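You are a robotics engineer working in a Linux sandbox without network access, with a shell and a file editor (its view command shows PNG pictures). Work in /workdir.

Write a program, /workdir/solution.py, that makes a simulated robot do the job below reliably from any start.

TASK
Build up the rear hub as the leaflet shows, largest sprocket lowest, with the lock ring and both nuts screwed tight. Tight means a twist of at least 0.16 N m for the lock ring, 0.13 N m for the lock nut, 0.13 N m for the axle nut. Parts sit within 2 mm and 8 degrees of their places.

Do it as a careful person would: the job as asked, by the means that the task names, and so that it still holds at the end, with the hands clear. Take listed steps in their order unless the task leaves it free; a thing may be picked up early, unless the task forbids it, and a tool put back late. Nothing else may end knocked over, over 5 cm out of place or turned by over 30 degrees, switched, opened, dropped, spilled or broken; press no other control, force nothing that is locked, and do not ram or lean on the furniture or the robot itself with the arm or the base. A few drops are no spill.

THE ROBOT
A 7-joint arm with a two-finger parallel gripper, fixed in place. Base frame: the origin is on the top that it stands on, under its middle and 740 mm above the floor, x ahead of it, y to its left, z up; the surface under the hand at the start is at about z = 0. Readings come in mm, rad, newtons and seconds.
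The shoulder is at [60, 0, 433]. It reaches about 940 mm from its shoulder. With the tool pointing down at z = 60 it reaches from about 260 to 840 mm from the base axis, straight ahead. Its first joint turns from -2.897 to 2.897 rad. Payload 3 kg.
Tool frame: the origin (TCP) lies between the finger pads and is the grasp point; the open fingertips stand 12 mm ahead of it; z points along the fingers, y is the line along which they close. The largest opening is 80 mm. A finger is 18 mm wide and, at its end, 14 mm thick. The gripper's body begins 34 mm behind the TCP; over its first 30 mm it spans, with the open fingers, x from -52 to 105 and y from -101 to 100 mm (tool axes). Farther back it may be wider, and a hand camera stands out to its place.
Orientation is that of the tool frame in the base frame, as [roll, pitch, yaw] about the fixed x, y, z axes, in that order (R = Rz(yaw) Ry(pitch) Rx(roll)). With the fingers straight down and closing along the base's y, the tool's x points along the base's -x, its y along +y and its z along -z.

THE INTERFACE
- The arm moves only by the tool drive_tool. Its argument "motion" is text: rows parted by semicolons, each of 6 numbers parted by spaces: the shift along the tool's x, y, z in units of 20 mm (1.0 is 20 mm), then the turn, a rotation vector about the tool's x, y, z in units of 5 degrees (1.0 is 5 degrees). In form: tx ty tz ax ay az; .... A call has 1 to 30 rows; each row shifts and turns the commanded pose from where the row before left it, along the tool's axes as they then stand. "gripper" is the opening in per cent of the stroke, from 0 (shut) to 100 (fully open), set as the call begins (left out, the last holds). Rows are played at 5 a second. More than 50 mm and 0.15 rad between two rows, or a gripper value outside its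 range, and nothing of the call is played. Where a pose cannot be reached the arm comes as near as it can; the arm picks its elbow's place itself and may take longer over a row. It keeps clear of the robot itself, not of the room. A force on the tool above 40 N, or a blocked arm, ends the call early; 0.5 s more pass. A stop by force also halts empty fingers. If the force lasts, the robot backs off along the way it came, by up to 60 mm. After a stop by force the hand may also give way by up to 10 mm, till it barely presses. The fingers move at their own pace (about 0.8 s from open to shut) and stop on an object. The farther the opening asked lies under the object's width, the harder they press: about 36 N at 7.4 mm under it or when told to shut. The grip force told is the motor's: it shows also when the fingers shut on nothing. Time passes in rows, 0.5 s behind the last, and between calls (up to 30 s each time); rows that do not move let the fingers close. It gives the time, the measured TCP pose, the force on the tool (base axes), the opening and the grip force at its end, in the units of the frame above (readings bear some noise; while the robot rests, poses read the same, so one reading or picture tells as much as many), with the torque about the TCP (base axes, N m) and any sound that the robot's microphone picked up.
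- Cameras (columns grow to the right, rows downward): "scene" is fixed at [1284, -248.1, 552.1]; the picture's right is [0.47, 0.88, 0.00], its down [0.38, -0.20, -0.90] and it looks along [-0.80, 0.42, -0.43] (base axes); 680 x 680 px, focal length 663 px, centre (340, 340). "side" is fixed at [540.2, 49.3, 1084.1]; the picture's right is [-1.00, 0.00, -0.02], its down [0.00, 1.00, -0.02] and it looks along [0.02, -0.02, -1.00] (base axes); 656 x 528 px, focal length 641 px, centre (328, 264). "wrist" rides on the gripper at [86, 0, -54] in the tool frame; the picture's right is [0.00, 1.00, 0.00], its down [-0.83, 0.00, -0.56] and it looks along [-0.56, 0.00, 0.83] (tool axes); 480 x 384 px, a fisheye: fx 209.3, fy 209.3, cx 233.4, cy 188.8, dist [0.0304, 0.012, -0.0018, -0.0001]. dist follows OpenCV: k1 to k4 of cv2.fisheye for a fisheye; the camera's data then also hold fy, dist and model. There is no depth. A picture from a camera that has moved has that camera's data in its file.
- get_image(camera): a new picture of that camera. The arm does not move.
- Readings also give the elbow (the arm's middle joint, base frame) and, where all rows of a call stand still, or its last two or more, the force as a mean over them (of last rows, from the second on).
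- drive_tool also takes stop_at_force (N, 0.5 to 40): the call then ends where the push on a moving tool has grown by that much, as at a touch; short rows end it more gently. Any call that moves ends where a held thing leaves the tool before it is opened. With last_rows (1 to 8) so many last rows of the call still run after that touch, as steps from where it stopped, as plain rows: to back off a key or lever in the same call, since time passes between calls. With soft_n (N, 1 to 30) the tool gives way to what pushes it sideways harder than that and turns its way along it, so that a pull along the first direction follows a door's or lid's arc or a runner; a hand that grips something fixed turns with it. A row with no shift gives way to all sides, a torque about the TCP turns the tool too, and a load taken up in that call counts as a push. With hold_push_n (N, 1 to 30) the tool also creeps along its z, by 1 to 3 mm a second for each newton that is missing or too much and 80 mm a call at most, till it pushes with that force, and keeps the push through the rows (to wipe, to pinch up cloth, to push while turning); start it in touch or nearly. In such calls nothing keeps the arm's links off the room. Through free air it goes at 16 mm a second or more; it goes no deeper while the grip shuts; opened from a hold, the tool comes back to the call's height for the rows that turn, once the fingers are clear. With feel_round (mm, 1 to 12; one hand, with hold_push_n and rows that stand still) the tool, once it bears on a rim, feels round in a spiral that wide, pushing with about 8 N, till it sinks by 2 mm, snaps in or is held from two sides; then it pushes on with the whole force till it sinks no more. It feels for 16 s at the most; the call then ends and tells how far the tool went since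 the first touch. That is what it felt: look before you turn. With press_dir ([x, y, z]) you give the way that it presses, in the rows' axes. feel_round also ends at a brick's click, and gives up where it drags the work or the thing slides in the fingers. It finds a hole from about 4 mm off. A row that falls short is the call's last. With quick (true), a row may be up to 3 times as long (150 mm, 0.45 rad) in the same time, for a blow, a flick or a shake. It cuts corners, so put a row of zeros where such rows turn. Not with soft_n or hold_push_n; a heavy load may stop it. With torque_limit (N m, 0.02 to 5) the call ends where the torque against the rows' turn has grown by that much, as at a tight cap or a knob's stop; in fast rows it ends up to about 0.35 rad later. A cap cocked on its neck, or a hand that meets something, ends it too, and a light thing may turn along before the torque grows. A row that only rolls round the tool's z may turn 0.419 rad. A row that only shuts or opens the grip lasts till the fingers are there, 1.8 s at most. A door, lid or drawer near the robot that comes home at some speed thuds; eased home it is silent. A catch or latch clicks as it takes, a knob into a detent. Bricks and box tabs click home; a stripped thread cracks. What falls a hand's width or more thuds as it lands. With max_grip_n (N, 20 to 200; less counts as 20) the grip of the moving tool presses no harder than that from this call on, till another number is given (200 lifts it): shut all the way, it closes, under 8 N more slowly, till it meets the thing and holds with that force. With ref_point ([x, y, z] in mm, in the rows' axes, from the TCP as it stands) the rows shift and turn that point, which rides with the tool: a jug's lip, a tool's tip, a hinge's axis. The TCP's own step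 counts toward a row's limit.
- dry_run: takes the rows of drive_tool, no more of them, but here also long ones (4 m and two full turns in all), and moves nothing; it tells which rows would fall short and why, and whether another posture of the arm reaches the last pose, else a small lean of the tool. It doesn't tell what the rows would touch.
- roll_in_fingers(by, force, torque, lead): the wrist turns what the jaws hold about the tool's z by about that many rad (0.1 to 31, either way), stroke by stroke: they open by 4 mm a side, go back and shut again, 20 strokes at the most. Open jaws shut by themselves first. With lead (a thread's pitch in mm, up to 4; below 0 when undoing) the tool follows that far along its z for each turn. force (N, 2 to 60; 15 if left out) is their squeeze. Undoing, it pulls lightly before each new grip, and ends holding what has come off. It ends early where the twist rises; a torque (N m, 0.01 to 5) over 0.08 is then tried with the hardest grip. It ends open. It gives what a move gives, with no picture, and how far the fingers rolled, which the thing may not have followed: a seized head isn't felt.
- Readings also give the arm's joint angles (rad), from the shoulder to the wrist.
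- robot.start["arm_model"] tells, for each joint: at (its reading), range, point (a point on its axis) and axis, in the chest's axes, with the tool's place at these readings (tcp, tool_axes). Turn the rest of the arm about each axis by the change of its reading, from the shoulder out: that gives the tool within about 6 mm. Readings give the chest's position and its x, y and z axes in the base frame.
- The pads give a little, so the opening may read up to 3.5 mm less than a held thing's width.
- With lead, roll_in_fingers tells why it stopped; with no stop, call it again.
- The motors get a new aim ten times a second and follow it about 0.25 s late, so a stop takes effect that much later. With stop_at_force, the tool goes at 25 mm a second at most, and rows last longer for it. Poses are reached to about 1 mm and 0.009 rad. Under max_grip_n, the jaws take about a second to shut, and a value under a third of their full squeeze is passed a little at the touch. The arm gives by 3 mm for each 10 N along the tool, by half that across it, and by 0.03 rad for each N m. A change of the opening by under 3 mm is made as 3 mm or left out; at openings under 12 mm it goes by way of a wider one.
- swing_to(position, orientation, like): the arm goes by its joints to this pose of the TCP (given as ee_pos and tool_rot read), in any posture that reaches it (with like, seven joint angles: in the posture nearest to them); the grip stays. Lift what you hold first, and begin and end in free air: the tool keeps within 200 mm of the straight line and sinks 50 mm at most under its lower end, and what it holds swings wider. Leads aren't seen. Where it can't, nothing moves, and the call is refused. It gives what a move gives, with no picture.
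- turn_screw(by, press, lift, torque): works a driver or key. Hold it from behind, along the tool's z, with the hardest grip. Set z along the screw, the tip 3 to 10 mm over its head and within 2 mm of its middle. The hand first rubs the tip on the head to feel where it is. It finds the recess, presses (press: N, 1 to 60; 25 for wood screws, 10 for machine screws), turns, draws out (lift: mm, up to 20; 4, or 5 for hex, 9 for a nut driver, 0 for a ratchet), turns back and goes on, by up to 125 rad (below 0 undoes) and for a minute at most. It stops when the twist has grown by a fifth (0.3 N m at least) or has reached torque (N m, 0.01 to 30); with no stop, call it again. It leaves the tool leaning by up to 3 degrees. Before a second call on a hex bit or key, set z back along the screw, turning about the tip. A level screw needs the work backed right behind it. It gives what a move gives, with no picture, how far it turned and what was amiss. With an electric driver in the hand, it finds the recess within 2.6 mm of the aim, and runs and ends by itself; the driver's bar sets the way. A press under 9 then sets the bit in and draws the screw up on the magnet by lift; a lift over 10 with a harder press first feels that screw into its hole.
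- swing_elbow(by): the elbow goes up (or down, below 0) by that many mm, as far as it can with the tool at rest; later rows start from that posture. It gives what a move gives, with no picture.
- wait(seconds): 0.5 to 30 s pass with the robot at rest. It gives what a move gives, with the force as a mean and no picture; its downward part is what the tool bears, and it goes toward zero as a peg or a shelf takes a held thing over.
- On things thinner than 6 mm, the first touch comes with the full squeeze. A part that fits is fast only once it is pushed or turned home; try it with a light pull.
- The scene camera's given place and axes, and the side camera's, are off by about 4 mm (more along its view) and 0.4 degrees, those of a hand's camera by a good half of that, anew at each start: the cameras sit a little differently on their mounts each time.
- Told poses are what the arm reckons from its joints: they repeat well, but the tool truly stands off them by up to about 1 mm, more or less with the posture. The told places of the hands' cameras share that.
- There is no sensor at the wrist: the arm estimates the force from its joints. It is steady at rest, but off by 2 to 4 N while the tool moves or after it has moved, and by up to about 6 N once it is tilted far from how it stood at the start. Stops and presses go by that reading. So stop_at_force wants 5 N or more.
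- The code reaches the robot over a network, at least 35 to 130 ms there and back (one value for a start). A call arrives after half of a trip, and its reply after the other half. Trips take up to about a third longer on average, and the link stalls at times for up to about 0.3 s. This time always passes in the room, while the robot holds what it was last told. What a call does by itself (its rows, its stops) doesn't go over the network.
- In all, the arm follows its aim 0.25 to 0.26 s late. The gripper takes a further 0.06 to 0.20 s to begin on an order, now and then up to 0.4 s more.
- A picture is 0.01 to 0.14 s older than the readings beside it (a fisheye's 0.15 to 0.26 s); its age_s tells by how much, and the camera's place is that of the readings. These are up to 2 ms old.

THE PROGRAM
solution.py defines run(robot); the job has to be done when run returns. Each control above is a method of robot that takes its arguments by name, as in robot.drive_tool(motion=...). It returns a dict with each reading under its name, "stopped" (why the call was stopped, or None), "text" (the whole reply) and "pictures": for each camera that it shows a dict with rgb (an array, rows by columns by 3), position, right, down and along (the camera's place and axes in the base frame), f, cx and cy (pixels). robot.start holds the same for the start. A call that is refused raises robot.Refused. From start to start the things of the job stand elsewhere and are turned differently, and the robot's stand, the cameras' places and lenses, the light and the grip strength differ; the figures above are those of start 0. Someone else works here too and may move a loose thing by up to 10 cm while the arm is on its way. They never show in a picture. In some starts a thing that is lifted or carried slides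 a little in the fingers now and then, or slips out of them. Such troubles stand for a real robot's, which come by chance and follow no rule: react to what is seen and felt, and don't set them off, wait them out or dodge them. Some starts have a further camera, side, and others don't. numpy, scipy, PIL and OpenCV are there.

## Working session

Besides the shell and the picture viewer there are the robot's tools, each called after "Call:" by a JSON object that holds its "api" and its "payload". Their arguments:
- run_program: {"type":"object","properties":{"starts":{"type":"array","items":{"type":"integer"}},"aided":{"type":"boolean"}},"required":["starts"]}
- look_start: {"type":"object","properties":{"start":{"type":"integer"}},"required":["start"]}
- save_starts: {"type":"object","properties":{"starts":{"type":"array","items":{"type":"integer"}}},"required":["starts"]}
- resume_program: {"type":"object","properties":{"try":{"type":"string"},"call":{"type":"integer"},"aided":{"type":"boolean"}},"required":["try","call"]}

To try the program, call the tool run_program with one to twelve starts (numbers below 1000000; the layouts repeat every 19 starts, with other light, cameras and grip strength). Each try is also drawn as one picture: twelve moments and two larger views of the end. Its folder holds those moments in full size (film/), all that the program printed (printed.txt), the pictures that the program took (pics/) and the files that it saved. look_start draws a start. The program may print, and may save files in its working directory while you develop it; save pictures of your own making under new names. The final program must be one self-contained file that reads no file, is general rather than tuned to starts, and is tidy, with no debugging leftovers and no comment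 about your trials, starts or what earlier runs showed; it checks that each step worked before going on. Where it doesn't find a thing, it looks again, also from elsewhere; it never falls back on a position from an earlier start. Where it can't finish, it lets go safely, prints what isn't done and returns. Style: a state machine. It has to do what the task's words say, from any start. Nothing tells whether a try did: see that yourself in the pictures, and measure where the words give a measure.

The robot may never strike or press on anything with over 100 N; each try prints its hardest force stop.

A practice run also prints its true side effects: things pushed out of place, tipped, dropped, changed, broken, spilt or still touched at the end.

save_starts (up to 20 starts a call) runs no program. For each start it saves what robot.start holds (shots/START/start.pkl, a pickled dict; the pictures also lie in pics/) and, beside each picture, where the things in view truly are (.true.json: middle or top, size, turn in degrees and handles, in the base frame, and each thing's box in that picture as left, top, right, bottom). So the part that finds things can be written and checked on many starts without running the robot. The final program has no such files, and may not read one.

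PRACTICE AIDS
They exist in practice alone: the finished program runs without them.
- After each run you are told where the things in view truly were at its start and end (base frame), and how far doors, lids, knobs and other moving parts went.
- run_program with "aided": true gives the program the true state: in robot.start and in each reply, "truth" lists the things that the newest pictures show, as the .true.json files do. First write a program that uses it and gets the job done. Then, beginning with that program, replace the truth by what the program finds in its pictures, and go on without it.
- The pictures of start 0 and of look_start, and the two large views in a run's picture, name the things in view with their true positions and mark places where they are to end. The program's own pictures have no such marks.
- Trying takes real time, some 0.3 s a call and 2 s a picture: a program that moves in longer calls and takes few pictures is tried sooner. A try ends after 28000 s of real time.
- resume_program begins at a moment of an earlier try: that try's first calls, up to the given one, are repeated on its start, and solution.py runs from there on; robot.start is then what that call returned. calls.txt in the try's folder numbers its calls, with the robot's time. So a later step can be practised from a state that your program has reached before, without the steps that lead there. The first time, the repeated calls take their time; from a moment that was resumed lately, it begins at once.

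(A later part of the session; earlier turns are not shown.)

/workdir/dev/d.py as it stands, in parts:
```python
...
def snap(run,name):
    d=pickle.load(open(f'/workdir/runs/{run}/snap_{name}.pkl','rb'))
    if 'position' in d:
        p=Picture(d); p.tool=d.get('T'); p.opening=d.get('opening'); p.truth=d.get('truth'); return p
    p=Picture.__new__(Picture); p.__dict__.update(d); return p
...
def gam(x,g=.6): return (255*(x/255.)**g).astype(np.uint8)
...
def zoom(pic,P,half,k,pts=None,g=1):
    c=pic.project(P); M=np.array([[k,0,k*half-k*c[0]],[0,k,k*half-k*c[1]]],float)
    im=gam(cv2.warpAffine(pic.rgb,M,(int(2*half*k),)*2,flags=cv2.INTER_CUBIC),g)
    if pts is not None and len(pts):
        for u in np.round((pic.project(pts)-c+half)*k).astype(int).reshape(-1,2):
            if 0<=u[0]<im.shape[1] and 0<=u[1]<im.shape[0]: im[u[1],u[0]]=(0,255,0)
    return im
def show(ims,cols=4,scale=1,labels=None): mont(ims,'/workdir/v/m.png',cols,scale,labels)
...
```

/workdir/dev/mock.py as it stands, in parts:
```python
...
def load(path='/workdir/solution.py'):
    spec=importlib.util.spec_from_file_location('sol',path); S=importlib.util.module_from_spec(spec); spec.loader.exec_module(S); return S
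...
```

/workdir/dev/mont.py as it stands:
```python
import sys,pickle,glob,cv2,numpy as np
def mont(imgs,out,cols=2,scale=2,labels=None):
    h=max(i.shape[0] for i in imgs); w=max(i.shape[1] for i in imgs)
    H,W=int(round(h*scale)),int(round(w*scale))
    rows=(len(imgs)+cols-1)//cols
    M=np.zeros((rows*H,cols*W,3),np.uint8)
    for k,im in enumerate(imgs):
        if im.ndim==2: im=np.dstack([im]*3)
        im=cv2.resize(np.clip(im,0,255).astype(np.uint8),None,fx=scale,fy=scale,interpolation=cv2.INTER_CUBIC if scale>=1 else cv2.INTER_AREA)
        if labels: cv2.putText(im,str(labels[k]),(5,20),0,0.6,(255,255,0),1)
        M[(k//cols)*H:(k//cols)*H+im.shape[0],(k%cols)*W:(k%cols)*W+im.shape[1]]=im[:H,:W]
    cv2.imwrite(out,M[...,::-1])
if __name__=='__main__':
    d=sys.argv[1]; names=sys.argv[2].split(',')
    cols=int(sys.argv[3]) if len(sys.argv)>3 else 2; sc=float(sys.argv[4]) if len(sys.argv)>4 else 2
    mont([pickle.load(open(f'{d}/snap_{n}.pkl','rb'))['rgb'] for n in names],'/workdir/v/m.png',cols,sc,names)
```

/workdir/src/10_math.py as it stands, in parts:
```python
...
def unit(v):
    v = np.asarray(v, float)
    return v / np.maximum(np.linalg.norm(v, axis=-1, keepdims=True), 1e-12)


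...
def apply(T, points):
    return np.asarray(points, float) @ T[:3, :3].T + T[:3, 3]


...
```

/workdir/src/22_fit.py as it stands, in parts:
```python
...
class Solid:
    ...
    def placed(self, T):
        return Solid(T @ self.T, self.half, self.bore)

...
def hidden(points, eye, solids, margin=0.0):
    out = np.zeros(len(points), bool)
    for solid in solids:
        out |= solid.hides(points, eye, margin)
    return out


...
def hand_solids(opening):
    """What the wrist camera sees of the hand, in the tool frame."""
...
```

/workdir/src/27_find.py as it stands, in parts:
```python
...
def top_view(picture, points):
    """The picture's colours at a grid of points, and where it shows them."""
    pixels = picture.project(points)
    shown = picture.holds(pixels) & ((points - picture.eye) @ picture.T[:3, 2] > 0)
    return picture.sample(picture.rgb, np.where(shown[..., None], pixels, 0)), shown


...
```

Call:
{"api": "run_program", "payload": {"starts": [20,21,22,24,26,27,28,31,32,34,35,37], "aided": true}}

```text
start 20: the program ran to its end; ended at 72 s after 60 calls; force stops 0; side effects: none; picture: runs/015_start20/film.png
truly, at the start (base frame, mm): spoke guard middle [345.0, 170.0, 71.0], turned 0.0 degrees; twenty-eight tooth sprocket middle [315.0, 120.0, 67.0], turned 0.0 degrees; sprocket spacer middle [630.0, 153.0, 27.0], turned 0.0 degrees; twenty-four tooth sprocket middle [380.0, 73.0, 59.0], turned 0.0 degrees; sprocket spacer middle [705.0, 153.0, 27.0], turned 0.0 degrees; twenty-one tooth sprocket middle [295.0, 33.0, 53.0], turned 0.0 degrees; sprocket spacer middle [780.0, 153.0, 27.0], turned 0.0 degrees; eighteen tooth sprocket middle [390.0, -3.0, 47.0], turned 0.0 degrees; sprocket spacer middle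 [630.0, 78.0, 27.0], turned 0.0 degrees; sixteen tooth sprocket middle [295.0, -35.0, 43.0], turned 0.0 degrees; sprocket spacer middle [705.0, 78.0, 27.0], turned 0.0 degrees; fourteen tooth sprocket middle [390.0, -70.0, 39.0], turned 0.0 degrees; sprocket spacer middle [780.0, 78.0, 27.0], turned 0.0 degrees; twelve tooth sprocket middle [305.0, -85.0, 35.0], turned 0.0 degrees; dust seal middle [688.0, 15.0, 13.0], turned -174.0 degrees; axle sleeve middle [775.0, 0.0, 15.0], turned 0.0 degrees
truly, at the end (base frame, mm): spoke guard middle [345.0, 170.0, 71.0], turned 0.0 degrees; twenty-eight tooth sprocket middle [315.0, 120.0, 67.0], turned 0.0 degrees; sprocket spacer middle [630.0, 153.0, 27.0], turned 0.0 degrees; twenty-four tooth sprocket middle [380.0, 73.0, 59.0], turned 0.0 degrees; sprocket spacer middle [705.0, 153.0, 27.0], turned 0.0 degrees; twenty-one tooth sprocket middle [295.0, 33.0, 53.0], turned 0.0 degrees; sprocket spacer middle [780.0, 153.0, 27.0], turned 0.0 degrees; eighteen tooth sprocket middle [390.0, -3.0, 47.0], turned 0.0 degrees; sprocket spacer middle [630.0, 78.0, 27.0], turned 0.0 degrees; sixteen tooth sprocket middle [295.0, -35.0, 43.0], turned 0.0 degrees; sprocket spacer middle [705.0, 78.0, 27.0], turned 0.0 degrees; fourteen tooth sprocket middle [390.0, -70.0, 39.0], turned 0.0 degrees; sprocket spacer middle [780.0, 78.0, 27.0], turned 0.0 degrees; twelve tooth sprocket middle [305.0, -85.0, 35.0], turned 0.0 degrees; dust seal middle [688.0, 15.0, 13.0], turned -174.0 degrees; axle sleeve middle [775.0, 0.0, 15.0], turned 0.0 degrees

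start 21: the program ran to its end; ended at 81 s after 63 calls; force stops 0; side effects: none; picture: runs/015_start21/film.png
truly, at the start (base frame, mm): spoke guard middle [345.0, 170.0, 71.0], turned 0.0 degrees; twenty-eight tooth sprocket middle [315.0, 120.0, 67.0], turned 0.0 degrees; sprocket spacer middle [630.0, 153.0, 27.0], turned 0.0 degrees; twenty-four tooth sprocket middle [380.0, 73.0, 59.0], turned 0.0 degrees; sprocket spacer middle [705.0, 153.0, 27.0], turned 0.0 degrees; twenty-one tooth sprocket middle [295.0, 33.0, 53.0], turned 0.0 degrees; sprocket spacer middle [780.0, 153.0, 27.0], turned 0.0 degrees; eighteen tooth sprocket middle [390.0, -3.0, 47.0], turned 0.0 degrees; sprocket spacer middle [630.0, 78.0, 27.0], turned 0.0 degrees; sixteen tooth sprocket middle [295.0, -35.0, 43.0], turned 0.0 degrees; sprocket spacer middle [705.0, 78.0, 27.0], turned 0.0 degrees; fourteen tooth sprocket middle [390.0, -70.0, 39.0], turned 0.0 degrees; sprocket spacer middle [780.0, 78.0, 27.0], turned 0.0 degrees; twelve tooth sprocket middle [305.0, -85.0, 35.0], turned 0.0 degrees; dust seal middle [750.0, -115.0, 9.0], turned 169.0 degrees; axle sleeve middle [748.0, 95.0, 15.0], turned -16.0 degrees
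truly, at the end (base frame, mm): spoke guard middle [345.0, 170.0, 71.0], turned 0.0 degrees; twenty-eight tooth sprocket middle [315.0, 120.0, 67.0], turned 0.0 degrees; sprocket spacer middle [630.0, 153.0, 27.0], turned 0.0 degrees; twenty-four tooth sprocket middle [380.0, 73.0, 59.0], turned 0.0 degrees; sprocket spacer middle [705.0, 153.0, 27.0], turned 0.0 degrees; twenty-one tooth sprocket middle [295.0, 33.0, 53.0], turned 0.0 degrees; sprocket spacer middle [780.0, 153.0, 27.0], turned 0.0 degrees; eighteen tooth sprocket middle [390.0, -3.0, 47.0], turned 0.0 degrees; sprocket spacer middle [630.0, 78.0, 27.0], turned 0.0 degrees; sixteen tooth sprocket middle [295.0, -35.0, 43.0], turned 0.0 degrees; sprocket spacer middle [705.0, 78.0, 27.0], turned 0.0 degrees; fourteen tooth sprocket middle [390.0, -70.0, 39.0], turned 0.0 degrees; sprocket spacer middle [780.0, 78.0, 27.0], turned 0.0 degrees; twelve tooth sprocket middle [305.0, -85.0, 35.0], turned 0.0 degrees; dust seal middle [750.0, -115.0, 9.0], turned 169.0 degrees; axle sleeve middle [748.0, 95.0, 15.0], turned -16.0 degrees

start 22: the program ran to its end; ended at 104 s after 74 calls; force stops 0; side effects: none; picture: runs/015_start22/film.png
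truly, at the start (base frame, mm): spoke guard middle [345.0, 170.0, 71.0], turned 0.0 degrees; twenty-eight tooth sprocket middle [315.0, 120.0, 67.0], turned 0.0 degrees; sprocket spacer middle [630.0, 153.0, 27.0], turned 0.0 degrees; twenty-four tooth sprocket middle [380.0, 73.0, 59.0], turned 0.0 degrees; sprocket spacer middle [705.0, 153.0, 27.0], turned 0.0 degrees; twenty-one tooth sprocket middle [295.0, 33.0, 53.0], turned 0.0 degrees; sprocket spacer middle [780.0, 153.0, 27.0], turned 0.0 degrees; eighteen tooth sprocket middle [390.0, -3.0, 47.0], turned 0.0 degrees; sprocket spacer middle [630.0, 78.0, 27.0], turned 0.0 degrees; sixteen tooth sprocket middle [295.0, -35.0, 43.0], turned 0.0 degrees; sprocket spacer middle [705.0, 78.0, 27.0], turned 0.0 degrees; fourteen tooth sprocket middle [390.0, -70.0, 39.0], turned 0.0 degrees; sprocket spacer middle [780.0, 78.0, 27.0], turned 0.0 degrees; twelve tooth sprocket middle [305.0, -85.0, 35.0], turned 0.0 degrees; dust seal middle [674.0, -119.0, 4.0], turned -174.0 degrees; axle sleeve middle [527.0, -88.0, 15.0], turned -154.0 degrees
truly, at the end (base frame, mm): spoke guard middle [345.0, 170.0, 71.0], turned 0.0 degrees; twenty-eight tooth sprocket middle [315.0, 120.0, 67.0], turned 0.0 degrees; sprocket spacer middle [630.0, 153.0, 27.0], turned 0.0 degrees; twenty-four tooth sprocket middle [380.0, 73.0, 59.0], turned 0.0 degrees; sprocket spacer middle [705.0, 153.0, 27.0], turned 0.0 degrees; twenty-one tooth sprocket middle [295.0, 33.0, 53.0], turned 0.0 degrees; sprocket spacer middle [780.0, 153.0, 27.0], turned 0.0 degrees; eighteen tooth sprocket middle [390.0, -3.0, 47.0], turned 0.0 degrees; sprocket spacer middle [630.0, 78.0, 27.0], turned 0.0 degrees; sixteen tooth sprocket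 middle [295.0, -35.0, 43.0], turned 0.0 degrees; sprocket spacer middle [705.0, 78.0, 27.0], turned 0.0 degrees; fourteen tooth sprocket middle [390.0, -70.0, 39.0], turned 0.0 degrees; sprocket spacer middle [780.0, 78.0, 27.0], turned 0.0 degrees; twelve tooth sprocket middle [305.0, -85.0, 35.0], turned 0.0 degrees; dust seal middle [674.0, -119.0, 4.0], turned -174.0 degrees; axle sleeve middle [527.0, -88.0, 15.0], turned -154.0 degrees

start 24: the program ran to its end; ended at 82 s after 62 calls; force stops 0; side effects: none; picture: runs/015_start24/film.png
truly, at the start (base frame, mm): spoke guard middle [343.0, -654.0, 71.0], turned 135.0 degrees; twenty-eight tooth sprocket middle [400.0, -640.0, 67.0], turned 135.0 degrees; sprocket spacer middle [154.0, -440.0, 27.0], turned 135.0 degrees; twenty-four tooth sprocket middle [387.0, -561.0, 59.0], turned 135.0 degrees; sprocket spacer middle [101.0, -387.0, 27.0], turned 135.0 degrees; twenty-one tooth sprocket middle [475.0, -592.0, 53.0], turned 135.0 degrees; sprocket spacer middle [48.0, -334.0, 27.0], turned 135.0 degrees; eighteen tooth sprocket middle [434.0, -500.0, 47.0], turned 135.0 degrees; sprocket spacer middle [207.0, -387.0, 27.0], turned 135.0 degrees; sixteen tooth sprocket middle [523.0, -544.0, 43.0], turned 135.0 degrees; sprocket spacer middle [154.0, -334.0, 27.0], turned 135.0 degrees; fourteen tooth sprocket middle [481.0, -452.0, 39.0], turned 135.0 degrees; sprocket spacer middle [101.0, -281.0, 27.0], turned 135.0 degrees; twelve tooth sprocket middle [552.0, -502.0, 35.0], turned 135.0 degrees; dust seal middle [209.0, -279.0, 13.0], turned 135.0 degrees; axle sleeve middle [429.0, -336.0, 6.0], turned -129.0 degrees
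truly, at the end (base frame, mm): spoke guard middle [343.0, -654.0, 71.0], turned 135.0 degrees; twenty-eight tooth sprocket middle [400.0, -640.0, 67.0], turned 135.0 degrees; sprocket spacer middle [154.0, -440.0, 27.0], turned 135.0 degrees; twenty-four tooth sprocket middle [387.0, -561.0, 59.0], turned 135.0 degrees; sprocket spacer middle [101.0, -387.0, 27.0], turned 135.0 degrees; twenty-one tooth sprocket middle [475.0, -592.0, 53.0], turned 135.0 degrees; sprocket spacer middle [48.0, -334.0, 27.0], turned 135.0 degrees; eighteen tooth sprocket middle [434.0, -500.0, 47.0], turned 135.0 degrees; sprocket spacer middle [207.0, -387.0, 27.0], turned 135.0 degrees; sixteen tooth sprocket middle [523.0, -544.0, 43.0], turned 135.0 degrees; sprocket spacer middle [154.0, -334.0, 27.0], turned 135.0 degrees; fourteen tooth sprocket middle [481.0, -452.0, 39.0], turned 135.0 degrees; sprocket spacer middle [101.0, -281.0, 27.0], turned 135.0 degrees; twelve tooth sprocket middle [552.0, -502.0, 35.0], turned 135.0 degrees; dust seal middle [209.0, -279.0, 13.0], turned 135.0 degrees; axle sleeve middle [429.0, -336.0, 6.0], turned -129.0 degrees

start 26: the program ran to its end; ended at 95 s after 73 calls; force stops 0; side effects: none; picture: runs/015_start26/film.png
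truly, at the start (base frame, mm): spoke guard middle [379.0, -619.0, 71.0], turned 135.0 degrees; twenty-eight tooth sprocket middle [435.0, -604.0, 67.0], turned 135.0 degrees; sprocket spacer middle [189.0, -405.0, 27.0], turned 135.0 degrees; twenty-four tooth sprocket middle [422.0, -525.0, 59.0], turned 135.0 degrees; sprocket spacer middle [136.0, -352.0, 27.0], turned 135.0 degrees; twenty-one tooth sprocket middle [511.0, -557.0, 53.0], turned 135.0 degrees; sprocket spacer middle [83.0, -299.0, 27.0], turned 135.0 degrees; eighteen tooth sprocket middle [469.0, -464.0, 47.0], turned 135.0 degrees; sprocket spacer middle [242.0, -352.0, 27.0], turned 135.0 degrees; sixteen tooth sprocket middle [559.0, -509.0, 43.0], turned 135.0 degrees; sprocket spacer middle [189.0, -299.0, 27.0], turned 135.0 degrees; fourteen tooth sprocket middle [516.0, -417.0, 39.0], turned 135.0 degrees; sprocket spacer middle [136.0, -246.0, 27.0], turned 135.0 degrees; twelve tooth sprocket middle [587.0, -466.0, 35.0], turned 135.0 degrees; dust seal middle [70.0, -213.0, 4.0], turned -148.0 degrees; axle sleeve middle [476.0, -363.0, 15.0], turned 23.0 degrees
truly, at the end (base frame, mm): spoke guard middle [379.0, -619.0, 71.0], turned 135.0 degrees; twenty-eight tooth sprocket middle [435.0, -604.0, 67.0], turned 135.0 degrees; sprocket spacer middle [189.0, -405.0, 27.0], turned 135.0 degrees; twenty-four tooth sprocket middle [422.0, -525.0, 59.0], turned 135.0 degrees; sprocket spacer middle [136.0, -352.0, 27.0], turned 135.0 degrees; twenty-one tooth sprocket middle [511.0, -557.0, 53.0], turned 135.0 degrees; sprocket spacer middle [83.0, -299.0, 27.0], turned 135.0 degrees; eighteen tooth sprocket middle [469.0, -464.0, 47.0], turned 135.0 degrees; sprocket spacer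 middle [242.0, -352.0, 27.0], turned 135.0 degrees; sixteen tooth sprocket middle [559.0, -509.0, 43.0], turned 135.0 degrees; sprocket spacer middle [189.0, -299.0, 27.0], turned 135.0 degrees; fourteen tooth sprocket middle [516.0, -417.0, 39.0], turned 135.0 degrees; sprocket spacer middle [136.0, -246.0, 27.0], turned 135.0 degrees; twelve tooth sprocket middle [587.0, -466.0, 35.0], turned 135.0 degrees; dust seal middle [70.0, -213.0, 4.0], turned -148.0 degrees; axle sleeve middle [476.0, -363.0, 15.0], turned 23.0 degrees

start 27: the program ran to its end; ended at 84 s after 70 calls; force stops 0; side effects: none; picture: runs/015_start27/film.png
truly, at the start (base frame, mm): spoke guard middle [414.0, -583.0, 71.0], turned 135.0 degrees; twenty-eight tooth sprocket middle [470.0, -569.0, 67.0], turned 135.0 degrees; sprocket spacer middle [224.0, -370.0, 27.0], turned 135.0 degrees; twenty-four tooth sprocket middle [458.0, -490.0, 59.0], turned 135.0 degrees; sprocket spacer middle [171.0, -317.0, 27.0], turned 135.0 degrees; twenty-one tooth sprocket middle [546.0, -522.0, 53.0], turned 135.0 degrees; sprocket spacer middle [118.0, -264.0, 27.0], turned 135.0 degrees; eighteen tooth sprocket middle [504.0, -429.0, 47.0], turned 135.0 degrees; sprocket spacer middle [277.0, -317.0, 27.0], turned 135.0 degrees; sixteen tooth sprocket middle [594.0, -474.0, 43.0], turned 135.0 degrees; sprocket spacer middle [224.0, -264.0, 27.0], turned 135.0 degrees; fourteen tooth sprocket middle [552.0, -382.0, 39.0], turned 135.0 degrees; sprocket spacer middle [171.0, -211.0, 27.0], turned 135.0 degrees; twelve tooth sprocket middle [622.0, -431.0, 35.0], turned 135.0 degrees; dust seal middle [406.0, -181.0, 11.0], turned -130.0 degrees; axle sleeve middle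 [451.0, -223.0, 9.0], turned 134.0 degrees
truly, at the end (base frame, mm): spoke guard middle [414.0, -583.0, 71.0], turned 135.0 degrees; twenty-eight tooth sprocket middle [470.0, -569.0, 67.0], turned 135.0 degrees; sprocket spacer middle [224.0, -370.0, 27.0], turned 135.0 degrees; twenty-four tooth sprocket middle [458.0, -490.0, 59.0], turned 135.0 degrees; sprocket spacer middle [171.0, -317.0, 27.0], turned 135.0 degrees; twenty-one tooth sprocket middle [546.0, -522.0, 53.0], turned 135.0 degrees; sprocket spacer middle [118.0, -264.0, 27.0], turned 135.0 degrees; eighteen tooth sprocket middle [504.0, -429.0, 47.0], turned 135.0 degrees; sprocket spacer middle [277.0, -317.0, 27.0], turned 135.0 degrees; sixteen tooth sprocket middle [594.0, -474.0, 43.0], turned 135.0 degrees; sprocket spacer middle [224.0, -264.0, 27.0], turned 135.0 degrees; fourteen tooth sprocket middle [552.0, -382.0, 39.0], turned 135.0 degrees; sprocket spacer middle [171.0, -211.0, 27.0], turned 135.0 degrees; twelve tooth sprocket middle [622.0, -431.0, 35.0], turned 135.0 degrees; dust seal middle [406.0, -181.0, 11.0], turned -130.0 degrees; axle sleeve middle [451.0, -223.0, 9.0], turned 134.0 degrees

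start 28: the program ran to its end; ended at 91 s after 68 calls; force stops 0; side effects: none; picture: runs/015_start28/film.png
truly, at the start (base frame, mm): spoke guard middle [345.0, 170.0, 71.0], turned 0.0 degrees; twenty-eight tooth sprocket middle [315.0, 120.0, 67.0], turned 0.0 degrees; sprocket spacer middle [630.0, 153.0, 27.0], turned 0.0 degrees; twenty-four tooth sprocket middle [380.0, 73.0, 59.0], turned 0.0 degrees; sprocket spacer middle [705.0, 153.0, 27.0], turned 0.0 degrees; twenty-one tooth sprocket middle [295.0, 33.0, 53.0], turned 0.0 degrees; sprocket spacer middle [780.0, 153.0, 27.0], turned 0.0 degrees; eighteen tooth sprocket middle [390.0, -3.0, 47.0], turned 0.0 degrees; sprocket spacer middle [630.0, 78.0, 27.0], turned 0.0 degrees; sixteen tooth sprocket middle [295.0, -35.0, 43.0], turned 0.0 degrees; sprocket spacer middle [705.0, 78.0, 27.0], turned 0.0 degrees; fourteen tooth sprocket middle [390.0, -70.0, 39.0], turned 0.0 degrees; sprocket spacer middle [780.0, 78.0, 27.0], turned 0.0 degrees; twelve tooth sprocket middle [305.0, -85.0, 35.0], turned 0.0 degrees; dust seal middle [550.0, -112.0, 10.0], turned -27.0 degrees; axle sleeve middle [798.0, -103.0, 15.0], turned 88.0 degrees
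truly, at the end (base frame, mm): spoke guard middle [345.0, 170.0, 71.0], turned 0.0 degrees; twenty-eight tooth sprocket middle [315.0, 120.0, 67.0], turned 0.0 degrees; sprocket spacer middle [630.0, 153.0, 27.0], turned 0.0 degrees; twenty-four tooth sprocket middle [380.0, 73.0, 59.0], turned 0.0 degrees; sprocket spacer middle [705.0, 153.0, 27.0], turned 0.0 degrees; twenty-one tooth sprocket middle [295.0, 33.0, 53.0], turned 0.0 degrees; sprocket spacer middle [780.0, 153.0, 27.0], turned 0.0 degrees; eighteen tooth sprocket middle [390.0, -3.0, 47.0], turned 0.0 degrees; sprocket spacer middle [630.0, 78.0, 27.0], turned 0.0 degrees; sixteen tooth sprocket middle [295.0, -35.0, 43.0], turned 0.0 degrees; sprocket spacer middle [705.0, 78.0, 27.0], turned 0.0 degrees; fourteen tooth sprocket middle [390.0, -70.0, 39.0], turned 0.0 degrees; sprocket spacer middle [780.0, 78.0, 27.0], turned 0.0 degrees; twelve tooth sprocket middle [305.0, -85.0, 35.0], turned 0.0 degrees; dust seal middle [550.0, -112.0, 10.0], turned -27.0 degrees; axle sleeve middle [798.0, -103.0, 15.0], turned 88.0 degrees

start 31: the program ran to its end; ended at 112 s after 84 calls; force stops 0; side effects: none; picture: runs/015_start31/film.png
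truly, at the start (base frame, mm): spoke guard middle [705.0, -120.0, 71.0], turned -180.0 degrees; twenty-eight tooth sprocket middle [735.0, -70.0, 67.0], turned -180.0 degrees; sprocket spacer middle [420.0, -103.0, 27.0], turned -180.0 degrees; twenty-four tooth sprocket middle [670.0, -23.0, 59.0], turned -180.0 degrees; sprocket spacer middle [345.0, -103.0, 27.0], turned -180.0 degrees; twenty-one tooth sprocket middle [755.0, 17.0, 53.0], turned -180.0 degrees; sprocket spacer middle [270.0, -103.0, 27.0], turned -180.0 degrees; eighteen tooth sprocket middle [660.0, 53.0, 47.0], turned -180.0 degrees; sprocket spacer middle [420.0, -28.0, 27.0], turned -180.0 degrees; sixteen tooth sprocket middle [755.0, 85.0, 43.0], turned 180.0 degrees; sprocket spacer middle [345.0, -28.0, 27.0], turned -180.0 degrees; fourteen tooth sprocket middle [660.0, 120.0, 39.0], turned -180.0 degrees; sprocket spacer middle [270.0, -28.0, 27.0], turned -180.0 degrees; twelve tooth sprocket middle [745.0, 135.0, 35.0], turned -180.0 degrees; dust seal middle [441.0, 70.0, 13.0], turned 169.0 degrees; axle sleeve middle [191.0, 113.0, 6.0], turned 63.0 degrees
truly, at the end (base frame, mm): spoke guard middle [705.0, -120.0, 71.0], turned -180.0 degrees; twenty-eight tooth sprocket middle [735.0, -70.0, 67.0], turned -180.0 degrees; sprocket spacer middle [420.0, -103.0, 27.0], turned -180.0 degrees; twenty-four tooth sprocket middle [670.0, -23.0, 59.0], turned -180.0 degrees; sprocket spacer middle [345.0, -103.0, 27.0], turned -180.0 degrees; twenty-one tooth sprocket middle [755.0, 17.0, 53.0], turned -180.0 degrees; sprocket spacer middle [270.0, -103.0, 27.0], turned -180.0 degrees; eighteen tooth sprocket middle [660.0, 53.0, 47.0], turned -180.0 degrees; sprocket spacer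 middle [420.0, -28.0, 27.0], turned -180.0 degrees; sixteen tooth sprocket middle [755.0, 85.0, 43.0], turned 180.0 degrees; sprocket spacer middle [345.0, -28.0, 27.0], turned -180.0 degrees; fourteen tooth sprocket middle [660.0, 120.0, 39.0], turned -180.0 degrees; sprocket spacer middle [270.0, -28.0, 27.0], turned -180.0 degrees; twelve tooth sprocket middle [745.0, 135.0, 35.0], turned -180.0 degrees; dust seal middle [441.0, 70.0, 13.0], turned 169.0 degrees; axle sleeve middle [191.0, 113.0, 6.0], turned 63.0 degrees

start 32: the program ran to its end; ended at 101 s after 74 calls; force stops 0; side effects: none; picture: runs/015_start32/film.png
truly, at the start (base frame, mm): spoke guard middle [343.0, -654.0, 71.0], turned 135.0 degrees; twenty-eight tooth sprocket middle [399.0, -640.0, 67.0], turned 135.0 degrees; sprocket spacer middle [153.0, -441.0, 27.0], turned 135.0 degrees; twenty-four tooth sprocket middle [387.0, -561.0, 59.0], turned 135.0 degrees; sprocket spacer middle [100.0, -387.0, 27.0], turned 135.0 degrees; twenty-one tooth sprocket middle [475.0, -593.0, 53.0], turned 135.0 degrees; sprocket spacer middle [47.0, -334.0, 27.0], turned 135.0 degrees; eighteen tooth sprocket middle [433.0, -500.0, 47.0], turned 135.0 degrees; sprocket spacer middle [206.0, -387.0, 27.0], turned 135.0 degrees; sixteen tooth sprocket middle [523.0, -544.0, 43.0], turned 135.0 degrees; sprocket spacer middle [153.0, -334.0, 27.0], turned 135.0 degrees; fourteen tooth sprocket middle [481.0, -453.0, 39.0], turned 135.0 degrees; sprocket spacer middle [100.0, -281.0, 27.0], turned 135.0 degrees; twelve tooth sprocket middle [552.0, -502.0, 35.0], turned 135.0 degrees; dust seal middle [393.0, -321.0, 13.0], turned 82.0 degrees; axle sleeve middle [374.0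, -275.0, 8.0], turned 133.0 degrees
truly, at the end (base frame, mm): spoke guard middle [343.0, -654.0, 71.0], turned 135.0 degrees; twenty-eight tooth sprocket middle [399.0, -640.0, 67.0], turned 135.0 degrees; sprocket spacer middle [153.0, -441.0, 27.0], turned 135.0 degrees; twenty-four tooth sprocket middle [387.0, -561.0, 59.0], turned 135.0 degrees; sprocket spacer middle [100.0, -387.0, 27.0], turned 135.0 degrees; twenty-one tooth sprocket middle [475.0, -593.0, 53.0], turned 135.0 degrees; sprocket spacer middle [47.0, -334.0, 27.0], turned 135.0 degrees; eighteen tooth sprocket middle [433.0, -500.0, 47.0], turned 135.0 degrees; sprocket spacer middle [206.0, -387.0, 27.0], turned 135.0 degrees; sixteen tooth sprocket middle [523.0, -544.0, 43.0], turned 135.0 degrees; sprocket spacer middle [153.0, -334.0, 27.0], turned 135.0 degrees; fourteen tooth sprocket middle [481.0, -453.0, 39.0], turned 135.0 degrees; sprocket spacer middle [100.0, -281.0, 27.0], turned 135.0 degrees; twelve tooth sprocket middle [552.0, -502.0, 35.0], turned 135.0 degrees; dust seal middle [393.0, -321.0, 13.0], turned 82.0 degrees; axle sleeve middle [374.0, -275.0, 8.0], turned 133.0 degrees

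start 34: the program ran to its end; ended at 90 s after 66 calls; force stops 0; side effects: none; picture: runs/015_start34/film.png
truly, at the start (base frame, mm): spoke guard middle [345.0, 170.0, 71.0], turned 0.0 degrees; twenty-eight tooth sprocket middle [315.0, 120.0, 67.0], turned 0.0 degrees; sprocket spacer middle [630.0, 153.0, 27.0], turned 0.0 degrees; twenty-four tooth sprocket middle [380.0, 73.0, 59.0], turned 0.0 degrees; sprocket spacer middle [705.0, 153.0, 27.0], turned 0.0 degrees; twenty-one tooth sprocket middle [295.0, 33.0, 53.0], turned 0.0 degrees; sprocket spacer middle [780.0, 153.0, 27.0], turned 0.0 degrees; eighteen tooth sprocket middle [390.0, -3.0, 47.0], turned 0.0 degrees; sprocket spacer middle [630.0, 78.0, 27.0], turned 0.0 degrees; sixteen tooth sprocket middle [295.0, -35.0, 43.0], turned 0.0 degrees; sprocket spacer middle [705.0, 78.0, 27.0], turned 0.0 degrees; fourteen tooth sprocket middle [390.0, -70.0, 39.0], turned 0.0 degrees; sprocket spacer middle [780.0, 78.0, 27.0], turned 0.0 degrees; twelve tooth sprocket middle [305.0, -85.0, 35.0], turned 0.0 degrees; dust seal middle [863.0, 189.0, 4.0], turned 3.0 degrees; axle sleeve middle [697.0, 48.0, 15.0], turned -121.0 degrees
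truly, at the end (base frame, mm): spoke guard middle [345.0, 170.0, 71.0], turned 0.0 degrees; twenty-eight tooth sprocket middle [315.0, 120.0, 67.0], turned 0.0 degrees; sprocket spacer middle [630.0, 153.0, 27.0], turned 0.0 degrees; twenty-four tooth sprocket middle [380.0, 73.0, 59.0], turned 0.0 degrees; sprocket spacer middle [705.0, 153.0, 27.0], turned 0.0 degrees; twenty-one tooth sprocket middle [295.0, 33.0, 53.0], turned 0.0 degrees; sprocket spacer middle [780.0, 153.0, 27.0], turned 0.0 degrees; eighteen tooth sprocket middle [390.0, -3.0, 47.0], turned 0.0 degrees; sprocket spacer middle [630.0, 78.0, 27.0], turned 0.0 degrees; sixteen tooth sprocket middle [295.0, -35.0, 43.0], turned 0.0 degrees; sprocket spacer middle [705.0, 78.0, 27.0], turned 0.0 degrees; fourteen tooth sprocket middle [390.0, -70.0, 39.0], turned 0.0 degrees; sprocket spacer middle [780.0, 78.0, 27.0], turned 0.0 degrees; twelve tooth sprocket middle [305.0, -85.0, 35.0], turned 0.0 degrees; dust seal middle [863.0, 189.0, 4.0], turned 3.0 degrees; axle sleeve middle [697.0, 48.0, 15.0], turned -121.0 degrees

start 35: the program ran to its end; ended at 90 s after 74 calls; force stops 0; side effects: none; picture: runs/015_start35/film.png
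truly, at the start (base frame, mm): spoke guard middle [343.0, -654.0, 71.0], turned 135.0 degrees; twenty-eight tooth sprocket middle [399.0, -640.0, 67.0], turned 135.0 degrees; sprocket spacer middle [153.0, -441.0, 27.0], turned 135.0 degrees; twenty-four tooth sprocket middle [387.0, -561.0, 59.0], turned 135.0 degrees; sprocket spacer middle [100.0, -387.0, 27.0], turned 135.0 degrees; twenty-one tooth sprocket middle [475.0, -593.0, 53.0], turned 135.0 degrees; sprocket spacer middle [47.0, -334.0, 27.0], turned 135.0 degrees; eighteen tooth sprocket middle [433.0, -500.0, 47.0], turned 135.0 degrees; sprocket spacer middle [206.0, -387.0, 27.0], turned 135.0 degrees; sixteen tooth sprocket middle [523.0, -544.0, 43.0], turned 135.0 degrees; sprocket spacer middle [153.0, -334.0, 27.0], turned 135.0 degrees; fourteen tooth sprocket middle [481.0, -453.0, 39.0], turned 135.0 degrees; sprocket spacer middle [100.0, -281.0, 27.0], turned 135.0 degrees; twelve tooth sprocket middle [552.0, -502.0, 35.0], turned 135.0 degrees; dust seal middle [416.0, -330.0, 10.0], turned 146.0 degrees; axle sleeve middle [45.0, -237.0, 6.0], turned -46.0 degrees
truly, at the end (base frame, mm): spoke guard middle [343.0, -654.0, 71.0], turned 135.0 degrees; twenty-eight tooth sprocket middle [399.0, -640.0, 67.0], turned 135.0 degrees; sprocket spacer middle [153.0, -441.0, 27.0], turned 135.0 degrees; twenty-four tooth sprocket middle [387.0, -561.0, 59.0], turned 135.0 degrees; sprocket spacer middle [100.0, -387.0, 27.0], turned 135.0 degrees; twenty-one tooth sprocket middle [475.0, -593.0, 53.0], turned 135.0 degrees; sprocket spacer middle [47.0, -334.0, 27.0], turned 135.0 degrees; eighteen tooth sprocket middle [433.0, -500.0, 47.0], turned 135.0 degrees; sprocket spacer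 middle [206.0, -387.0, 27.0], turned 135.0 degrees; sixteen tooth sprocket middle [523.0, -544.0, 43.0], turned 135.0 degrees; sprocket spacer middle [153.0, -334.0, 27.0], turned 135.0 degrees; fourteen tooth sprocket middle [481.0, -453.0, 39.0], turned 135.0 degrees; sprocket spacer middle [100.0, -281.0, 27.0], turned 135.0 degrees; twelve tooth sprocket middle [552.0, -502.0, 35.0], turned 135.0 degrees; dust seal middle [416.0, -330.0, 10.0], turned 146.0 degrees; axle sleeve middle [45.0, -237.0, 6.0], turned -46.0 degrees

start 37: the program ran to its end; ended at 81 s after 60 calls; force stops 0; side effects: none; picture: runs/015_start37/film.png
truly, at the start (base frame, mm): spoke guard middle [345.0, 170.0, 71.0], turned 0.0 degrees; twenty-eight tooth sprocket middle [315.0, 120.0, 67.0], turned 0.0 degrees; sprocket spacer middle [630.0, 153.0, 27.0], turned 0.0 degrees; twenty-four tooth sprocket middle [380.0, 73.0, 59.0], turned 0.0 degrees; sprocket spacer middle [705.0, 153.0, 27.0], turned 0.0 degrees; twenty-one tooth sprocket middle [295.0, 33.0, 53.0], turned 0.0 degrees; sprocket spacer middle [780.0, 153.0, 27.0], turned 0.0 degrees; eighteen tooth sprocket middle [390.0, -3.0, 47.0], turned 0.0 degrees; sprocket spacer middle [630.0, 78.0, 27.0], turned 0.0 degrees; sixteen tooth sprocket middle [295.0, -35.0, 43.0], turned 0.0 degrees; sprocket spacer middle [705.0, 78.0, 27.0], turned 0.0 degrees; fourteen tooth sprocket middle [390.0, -70.0, 39.0], turned 0.0 degrees; sprocket spacer middle [780.0, 78.0, 27.0], turned 0.0 degrees; twelve tooth sprocket middle [305.0, -85.0, 35.0], turned 0.0 degrees; dust seal middle [524.0, -91.0, 13.0], turned -106.0 degrees; axle sleeve middle [809.0, 114.0, 15.0], turned -22.0 degrees
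truly, at the end (base frame, mm): spoke guard middle [345.0, 170.0, 71.0], turned 0.0 degrees; twenty-eight tooth sprocket middle [315.0, 120.0, 67.0], turned 0.0 degrees; sprocket spacer middle [630.0, 153.0, 27.0], turned 0.0 degrees; twenty-four tooth sprocket middle [380.0, 73.0, 59.0], turned 0.0 degrees; sprocket spacer middle [705.0, 153.0, 27.0], turned 0.0 degrees; twenty-one tooth sprocket middle [295.0, 33.0, 53.0], turned 0.0 degrees; sprocket spacer middle [780.0, 153.0, 27.0], turned 0.0 degrees; eighteen tooth sprocket middle [390.0, -3.0, 47.0], turned 0.0 degrees; sprocket spacer middle [630.0, 78.0, 27.0], turned 0.0 degrees; sixteen tooth sprocket middle [295.0, -35.0, 43.0], turned 0.0 degrees; sprocket spacer middle [705.0, 78.0, 27.0], turned 0.0 degrees; fourteen tooth sprocket middle [390.0, -70.0, 39.0], turned 0.0 degrees; sprocket spacer middle [780.0, 78.0, 27.0], turned 0.0 degrees; twelve tooth sprocket middle [305.0, -85.0, 35.0], turned 0.0 degrees; dust seal middle [524.0, -91.0, 13.0], turned -106.0 degrees; axle sleeve middle [809.0, 114.0, 15.0], turned -22.0 degrees
```

```bash
cd /workdir; cat > dev/t18.py <<'E'
exec(open('/workdir/dev/d.py').read())
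ims=[];lab=[]
for r in sorted(glob.glob('/workdir/runs/015_*')):
    r=os.path.basename(r)
    for k in (14,15,16,17,19):
        f=f'/workdir/runs/{r}/spot_{k}.pkl'
        if not os.path.exists(f): ims+=[np.zeros((120,120,3),np.uint8)]*2; lab+=['','']; continue
        _,p,ns=pickle.load(open(f,'rb'))
        for n in ns:
            pic=snap(r,n); h=40 if k==14 else 30; ims.append(zoom(pic,p,h,60/h,None,.75)); lab.append(r[9:] if (k,n)==(14,ns[0]) else '')
show(ims,10,1,lab)
E
python dev/t18.py; grep -h "FAILED\|Error" runs/015_*/log.txt
```

```text
  84.9 c61 FAILED out of reach 
  57.4 c43 FAILED out of reach 
```

View /workdir/v/m.png

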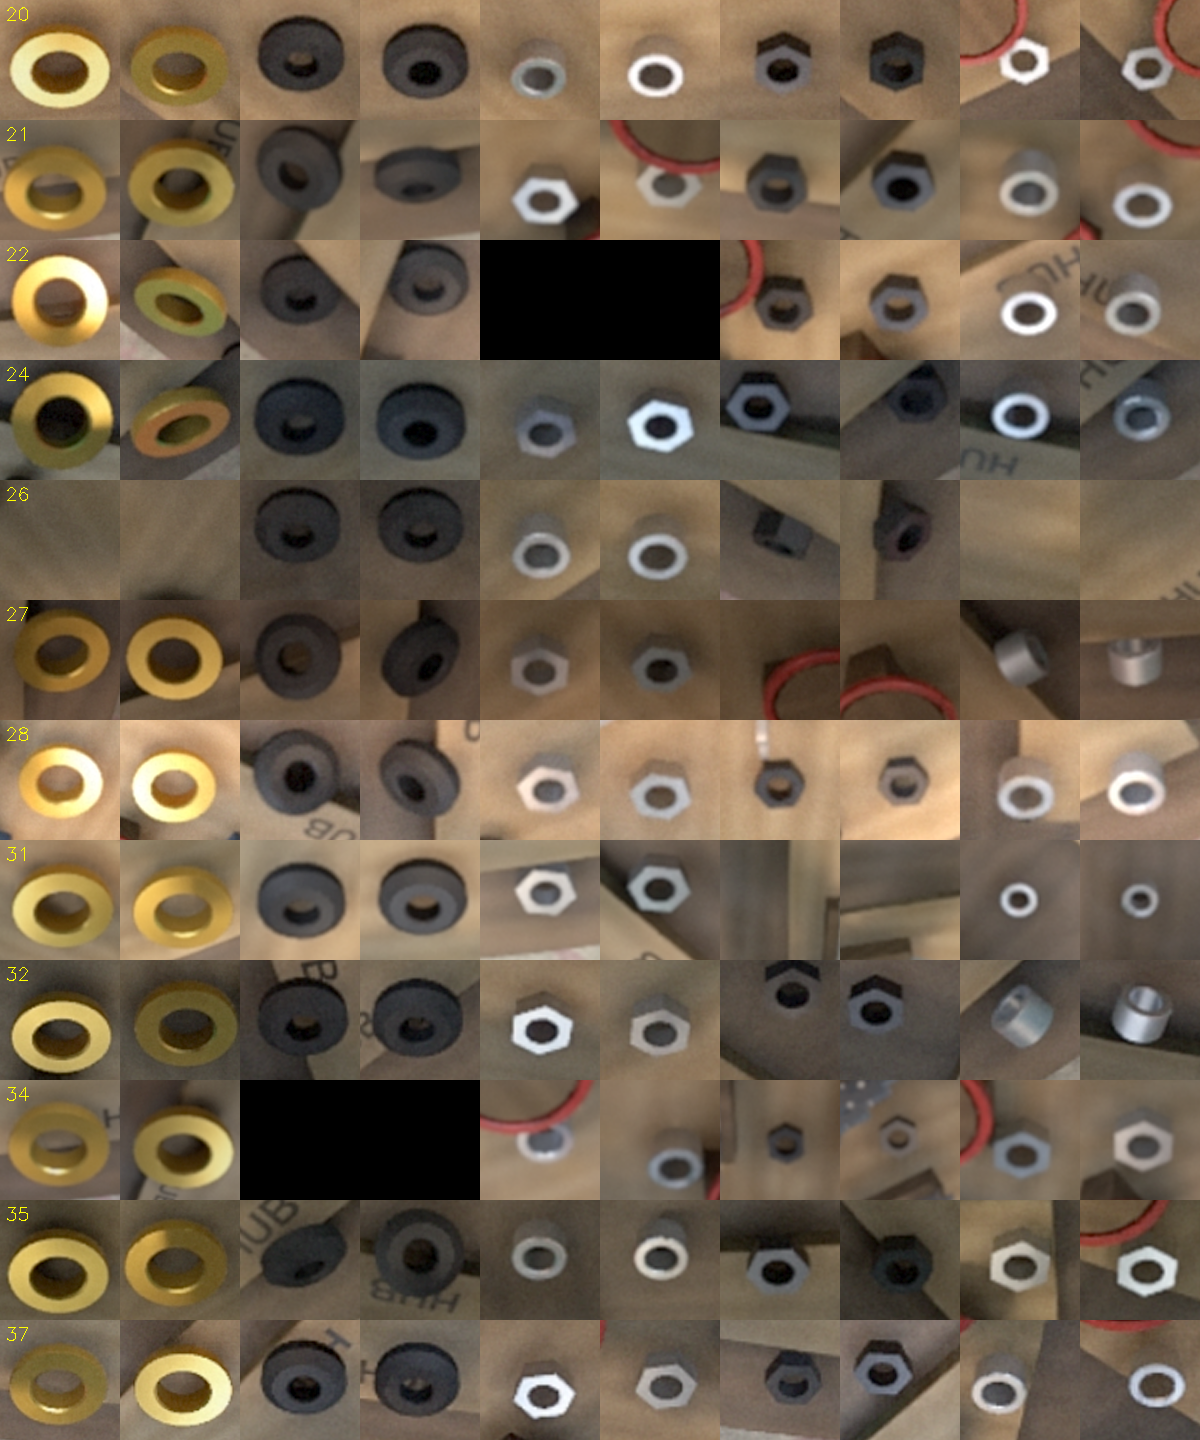

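```bash
cd /workdir && cat > dev/t19.py <<'E'
exec(open('/workdir/dev/t14.py').read().split("if __name__")[0])
W,H=820,420
def gridpts(B,z=10):
    u=np.arange(W)+.5-W/2; v=H/2-(np.arange(H)+.5)-35
    return apply(B,np.stack(np.broadcast_arrays(u[None,:],v[:,None],float(z)),-1))
def mosaic(r,ns):
    pics=[snap(r,k) for k in ns]; P=gridpts(pics[0].board)
    best=np.full(P.shape[:2],-1.); out=np.zeros(P.shape[:2]+(3,),np.uint8)
    for p in pics:
        rgb,sh=top_view(p,P); w=sh*unit(p.eye-P)[...,2]*~hidden(P.reshape(-1,3),p.eye,[s.placed(p.tool) for s in hand_solids(p.opening)],3).reshape(P.shape[:2])
        m=w>best; out[m]=rgb[m]; best[m]=w[m]
    return gam(out,.7)
if __name__=='__main__':
    show([mosaic('015_start%d'%i,range(6,13)) for i in (26,27,31,22)],2,.9)
E
python dev/t19.py; for i in 26 27 31 22; do grep "spots\|FAILED" runs/015_start$i/log.txt | cut -c12-160; done
```

```text
spots ('black', 9) [(0.88, 128, -187), (0.84, 31, -133), (0.81, 327, 28), (0.53, 121, 14), (0.46, 259, -17)] 
spots ('silver', 9) [(0.97, -64, -155), (0.64, 0, -136), (0.61, 243, -190), (0.59, 329, 27), (0.47, 33, -134)] 
spots ('gold', 20) [(0.88, 36, -134), (0.17, -163, 49), (0.15, 27, -110), (0.13, -248, 37), (0.13, -176, -105)] 
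spots ('black', 14) [(0.81, 328, 27), (0.49, 249, -9), (0.42, 123, -181), (0.36, -233, 64), (0.36, -154, 81)] 
spots ('silver', 11) [(0.68, -64, -154), (0.63, 328, 27), (0.51, 0, -136), (0.42, 197, 35), (0.42, 241, -194)] 
spots ('silver', 9) [(0.99, -47, -139), (0.68, 54, -187), (0.62, -215, -60), (0.49, -73, -186), (0.41, -182, -112)] 
spots ('black', 14) [(0.8, 114, -183), (0.48, 251, -11), (0.34, -206, -26), (0.32, -234, 67), (0.32, -166, 77)] 
spots ('gold', 20) [(0.81, -78, -195), (0.22, -52, -44), (0.18, -174, -107), (0.17, -163, 49), (0.15, -362, 83)] 
spots ('silver', 11) [(0.79, -47, -139), (0.44, -125, 31), (0.43, 53, -183), (0.38, -74, -186), (0.34, 114, -186)] 
spots ('black', 9) [(0.88, 114, -182), (0.65, -75, -195), (0.52, 119, 15), (0.52, 294, 19), (0.5, -37, 126)] 
spots ('silver', 11) [(0.86, 35, -190), (0.68, 338, -136), (0.55, -23, -166), (0.48, 133, 44), (0.41, -123, 29)] 
spots ('gold', 20) [(0.63, -45, -143), (0.25, -20, -159), (0.16, 131, 54), (0.14, -2, 61), (0.11, -164, 48)] 
spots ('black', 9) [(0.85, 90, -93), (0.53, -47, -144), (0.51, -141, 123), (0.5, 125, 78), (0.45, -200, 83)] 
spots ('silver', 9) [(0.99, 32, -190), (0.98, 338, -136), (0.56, -21, -168), (0.54, 132, 43), (0.49, -158, -179)] 
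spots ('black', 14) [(0.98, 90, -93), (0.36, 126, 83), (0.32, -234, 67), (0.3, -170, 75), (0.22, -40, -159)] 
spots ('silver', 11) [(0.79, 2, -164), (0.78, 332, 75), (0.65, 159, -18), (0.62, 60, -189), (0.53, 153, -193)] 
spots ('black', 9) [(0.89, 158, -21), (0.82, 153, -191), (0.64, 119, 17), (0.55, 195, 20), (0.52, -143, 124)] 
spots ('gold', 20) [(0.75, 90, -190), (0.16, -165, 49), (0.14, 65, -5), (0.14, -349, -63), (0.14, -45, -146)] 
spots ('silver', 9) [(1.0, 332, 75), (0.97, 9, -162), (0.93, 159, -19), (0.64, 60, -190), (0.57, 262, -33)] 
spots ('black', 14) [(0.79, 151, -192), (0.55, 118, 12), (0.45, 249, -8), (0.45, 169, -15), (0.43, -239, 66)] 
FAILED out of reach 
```

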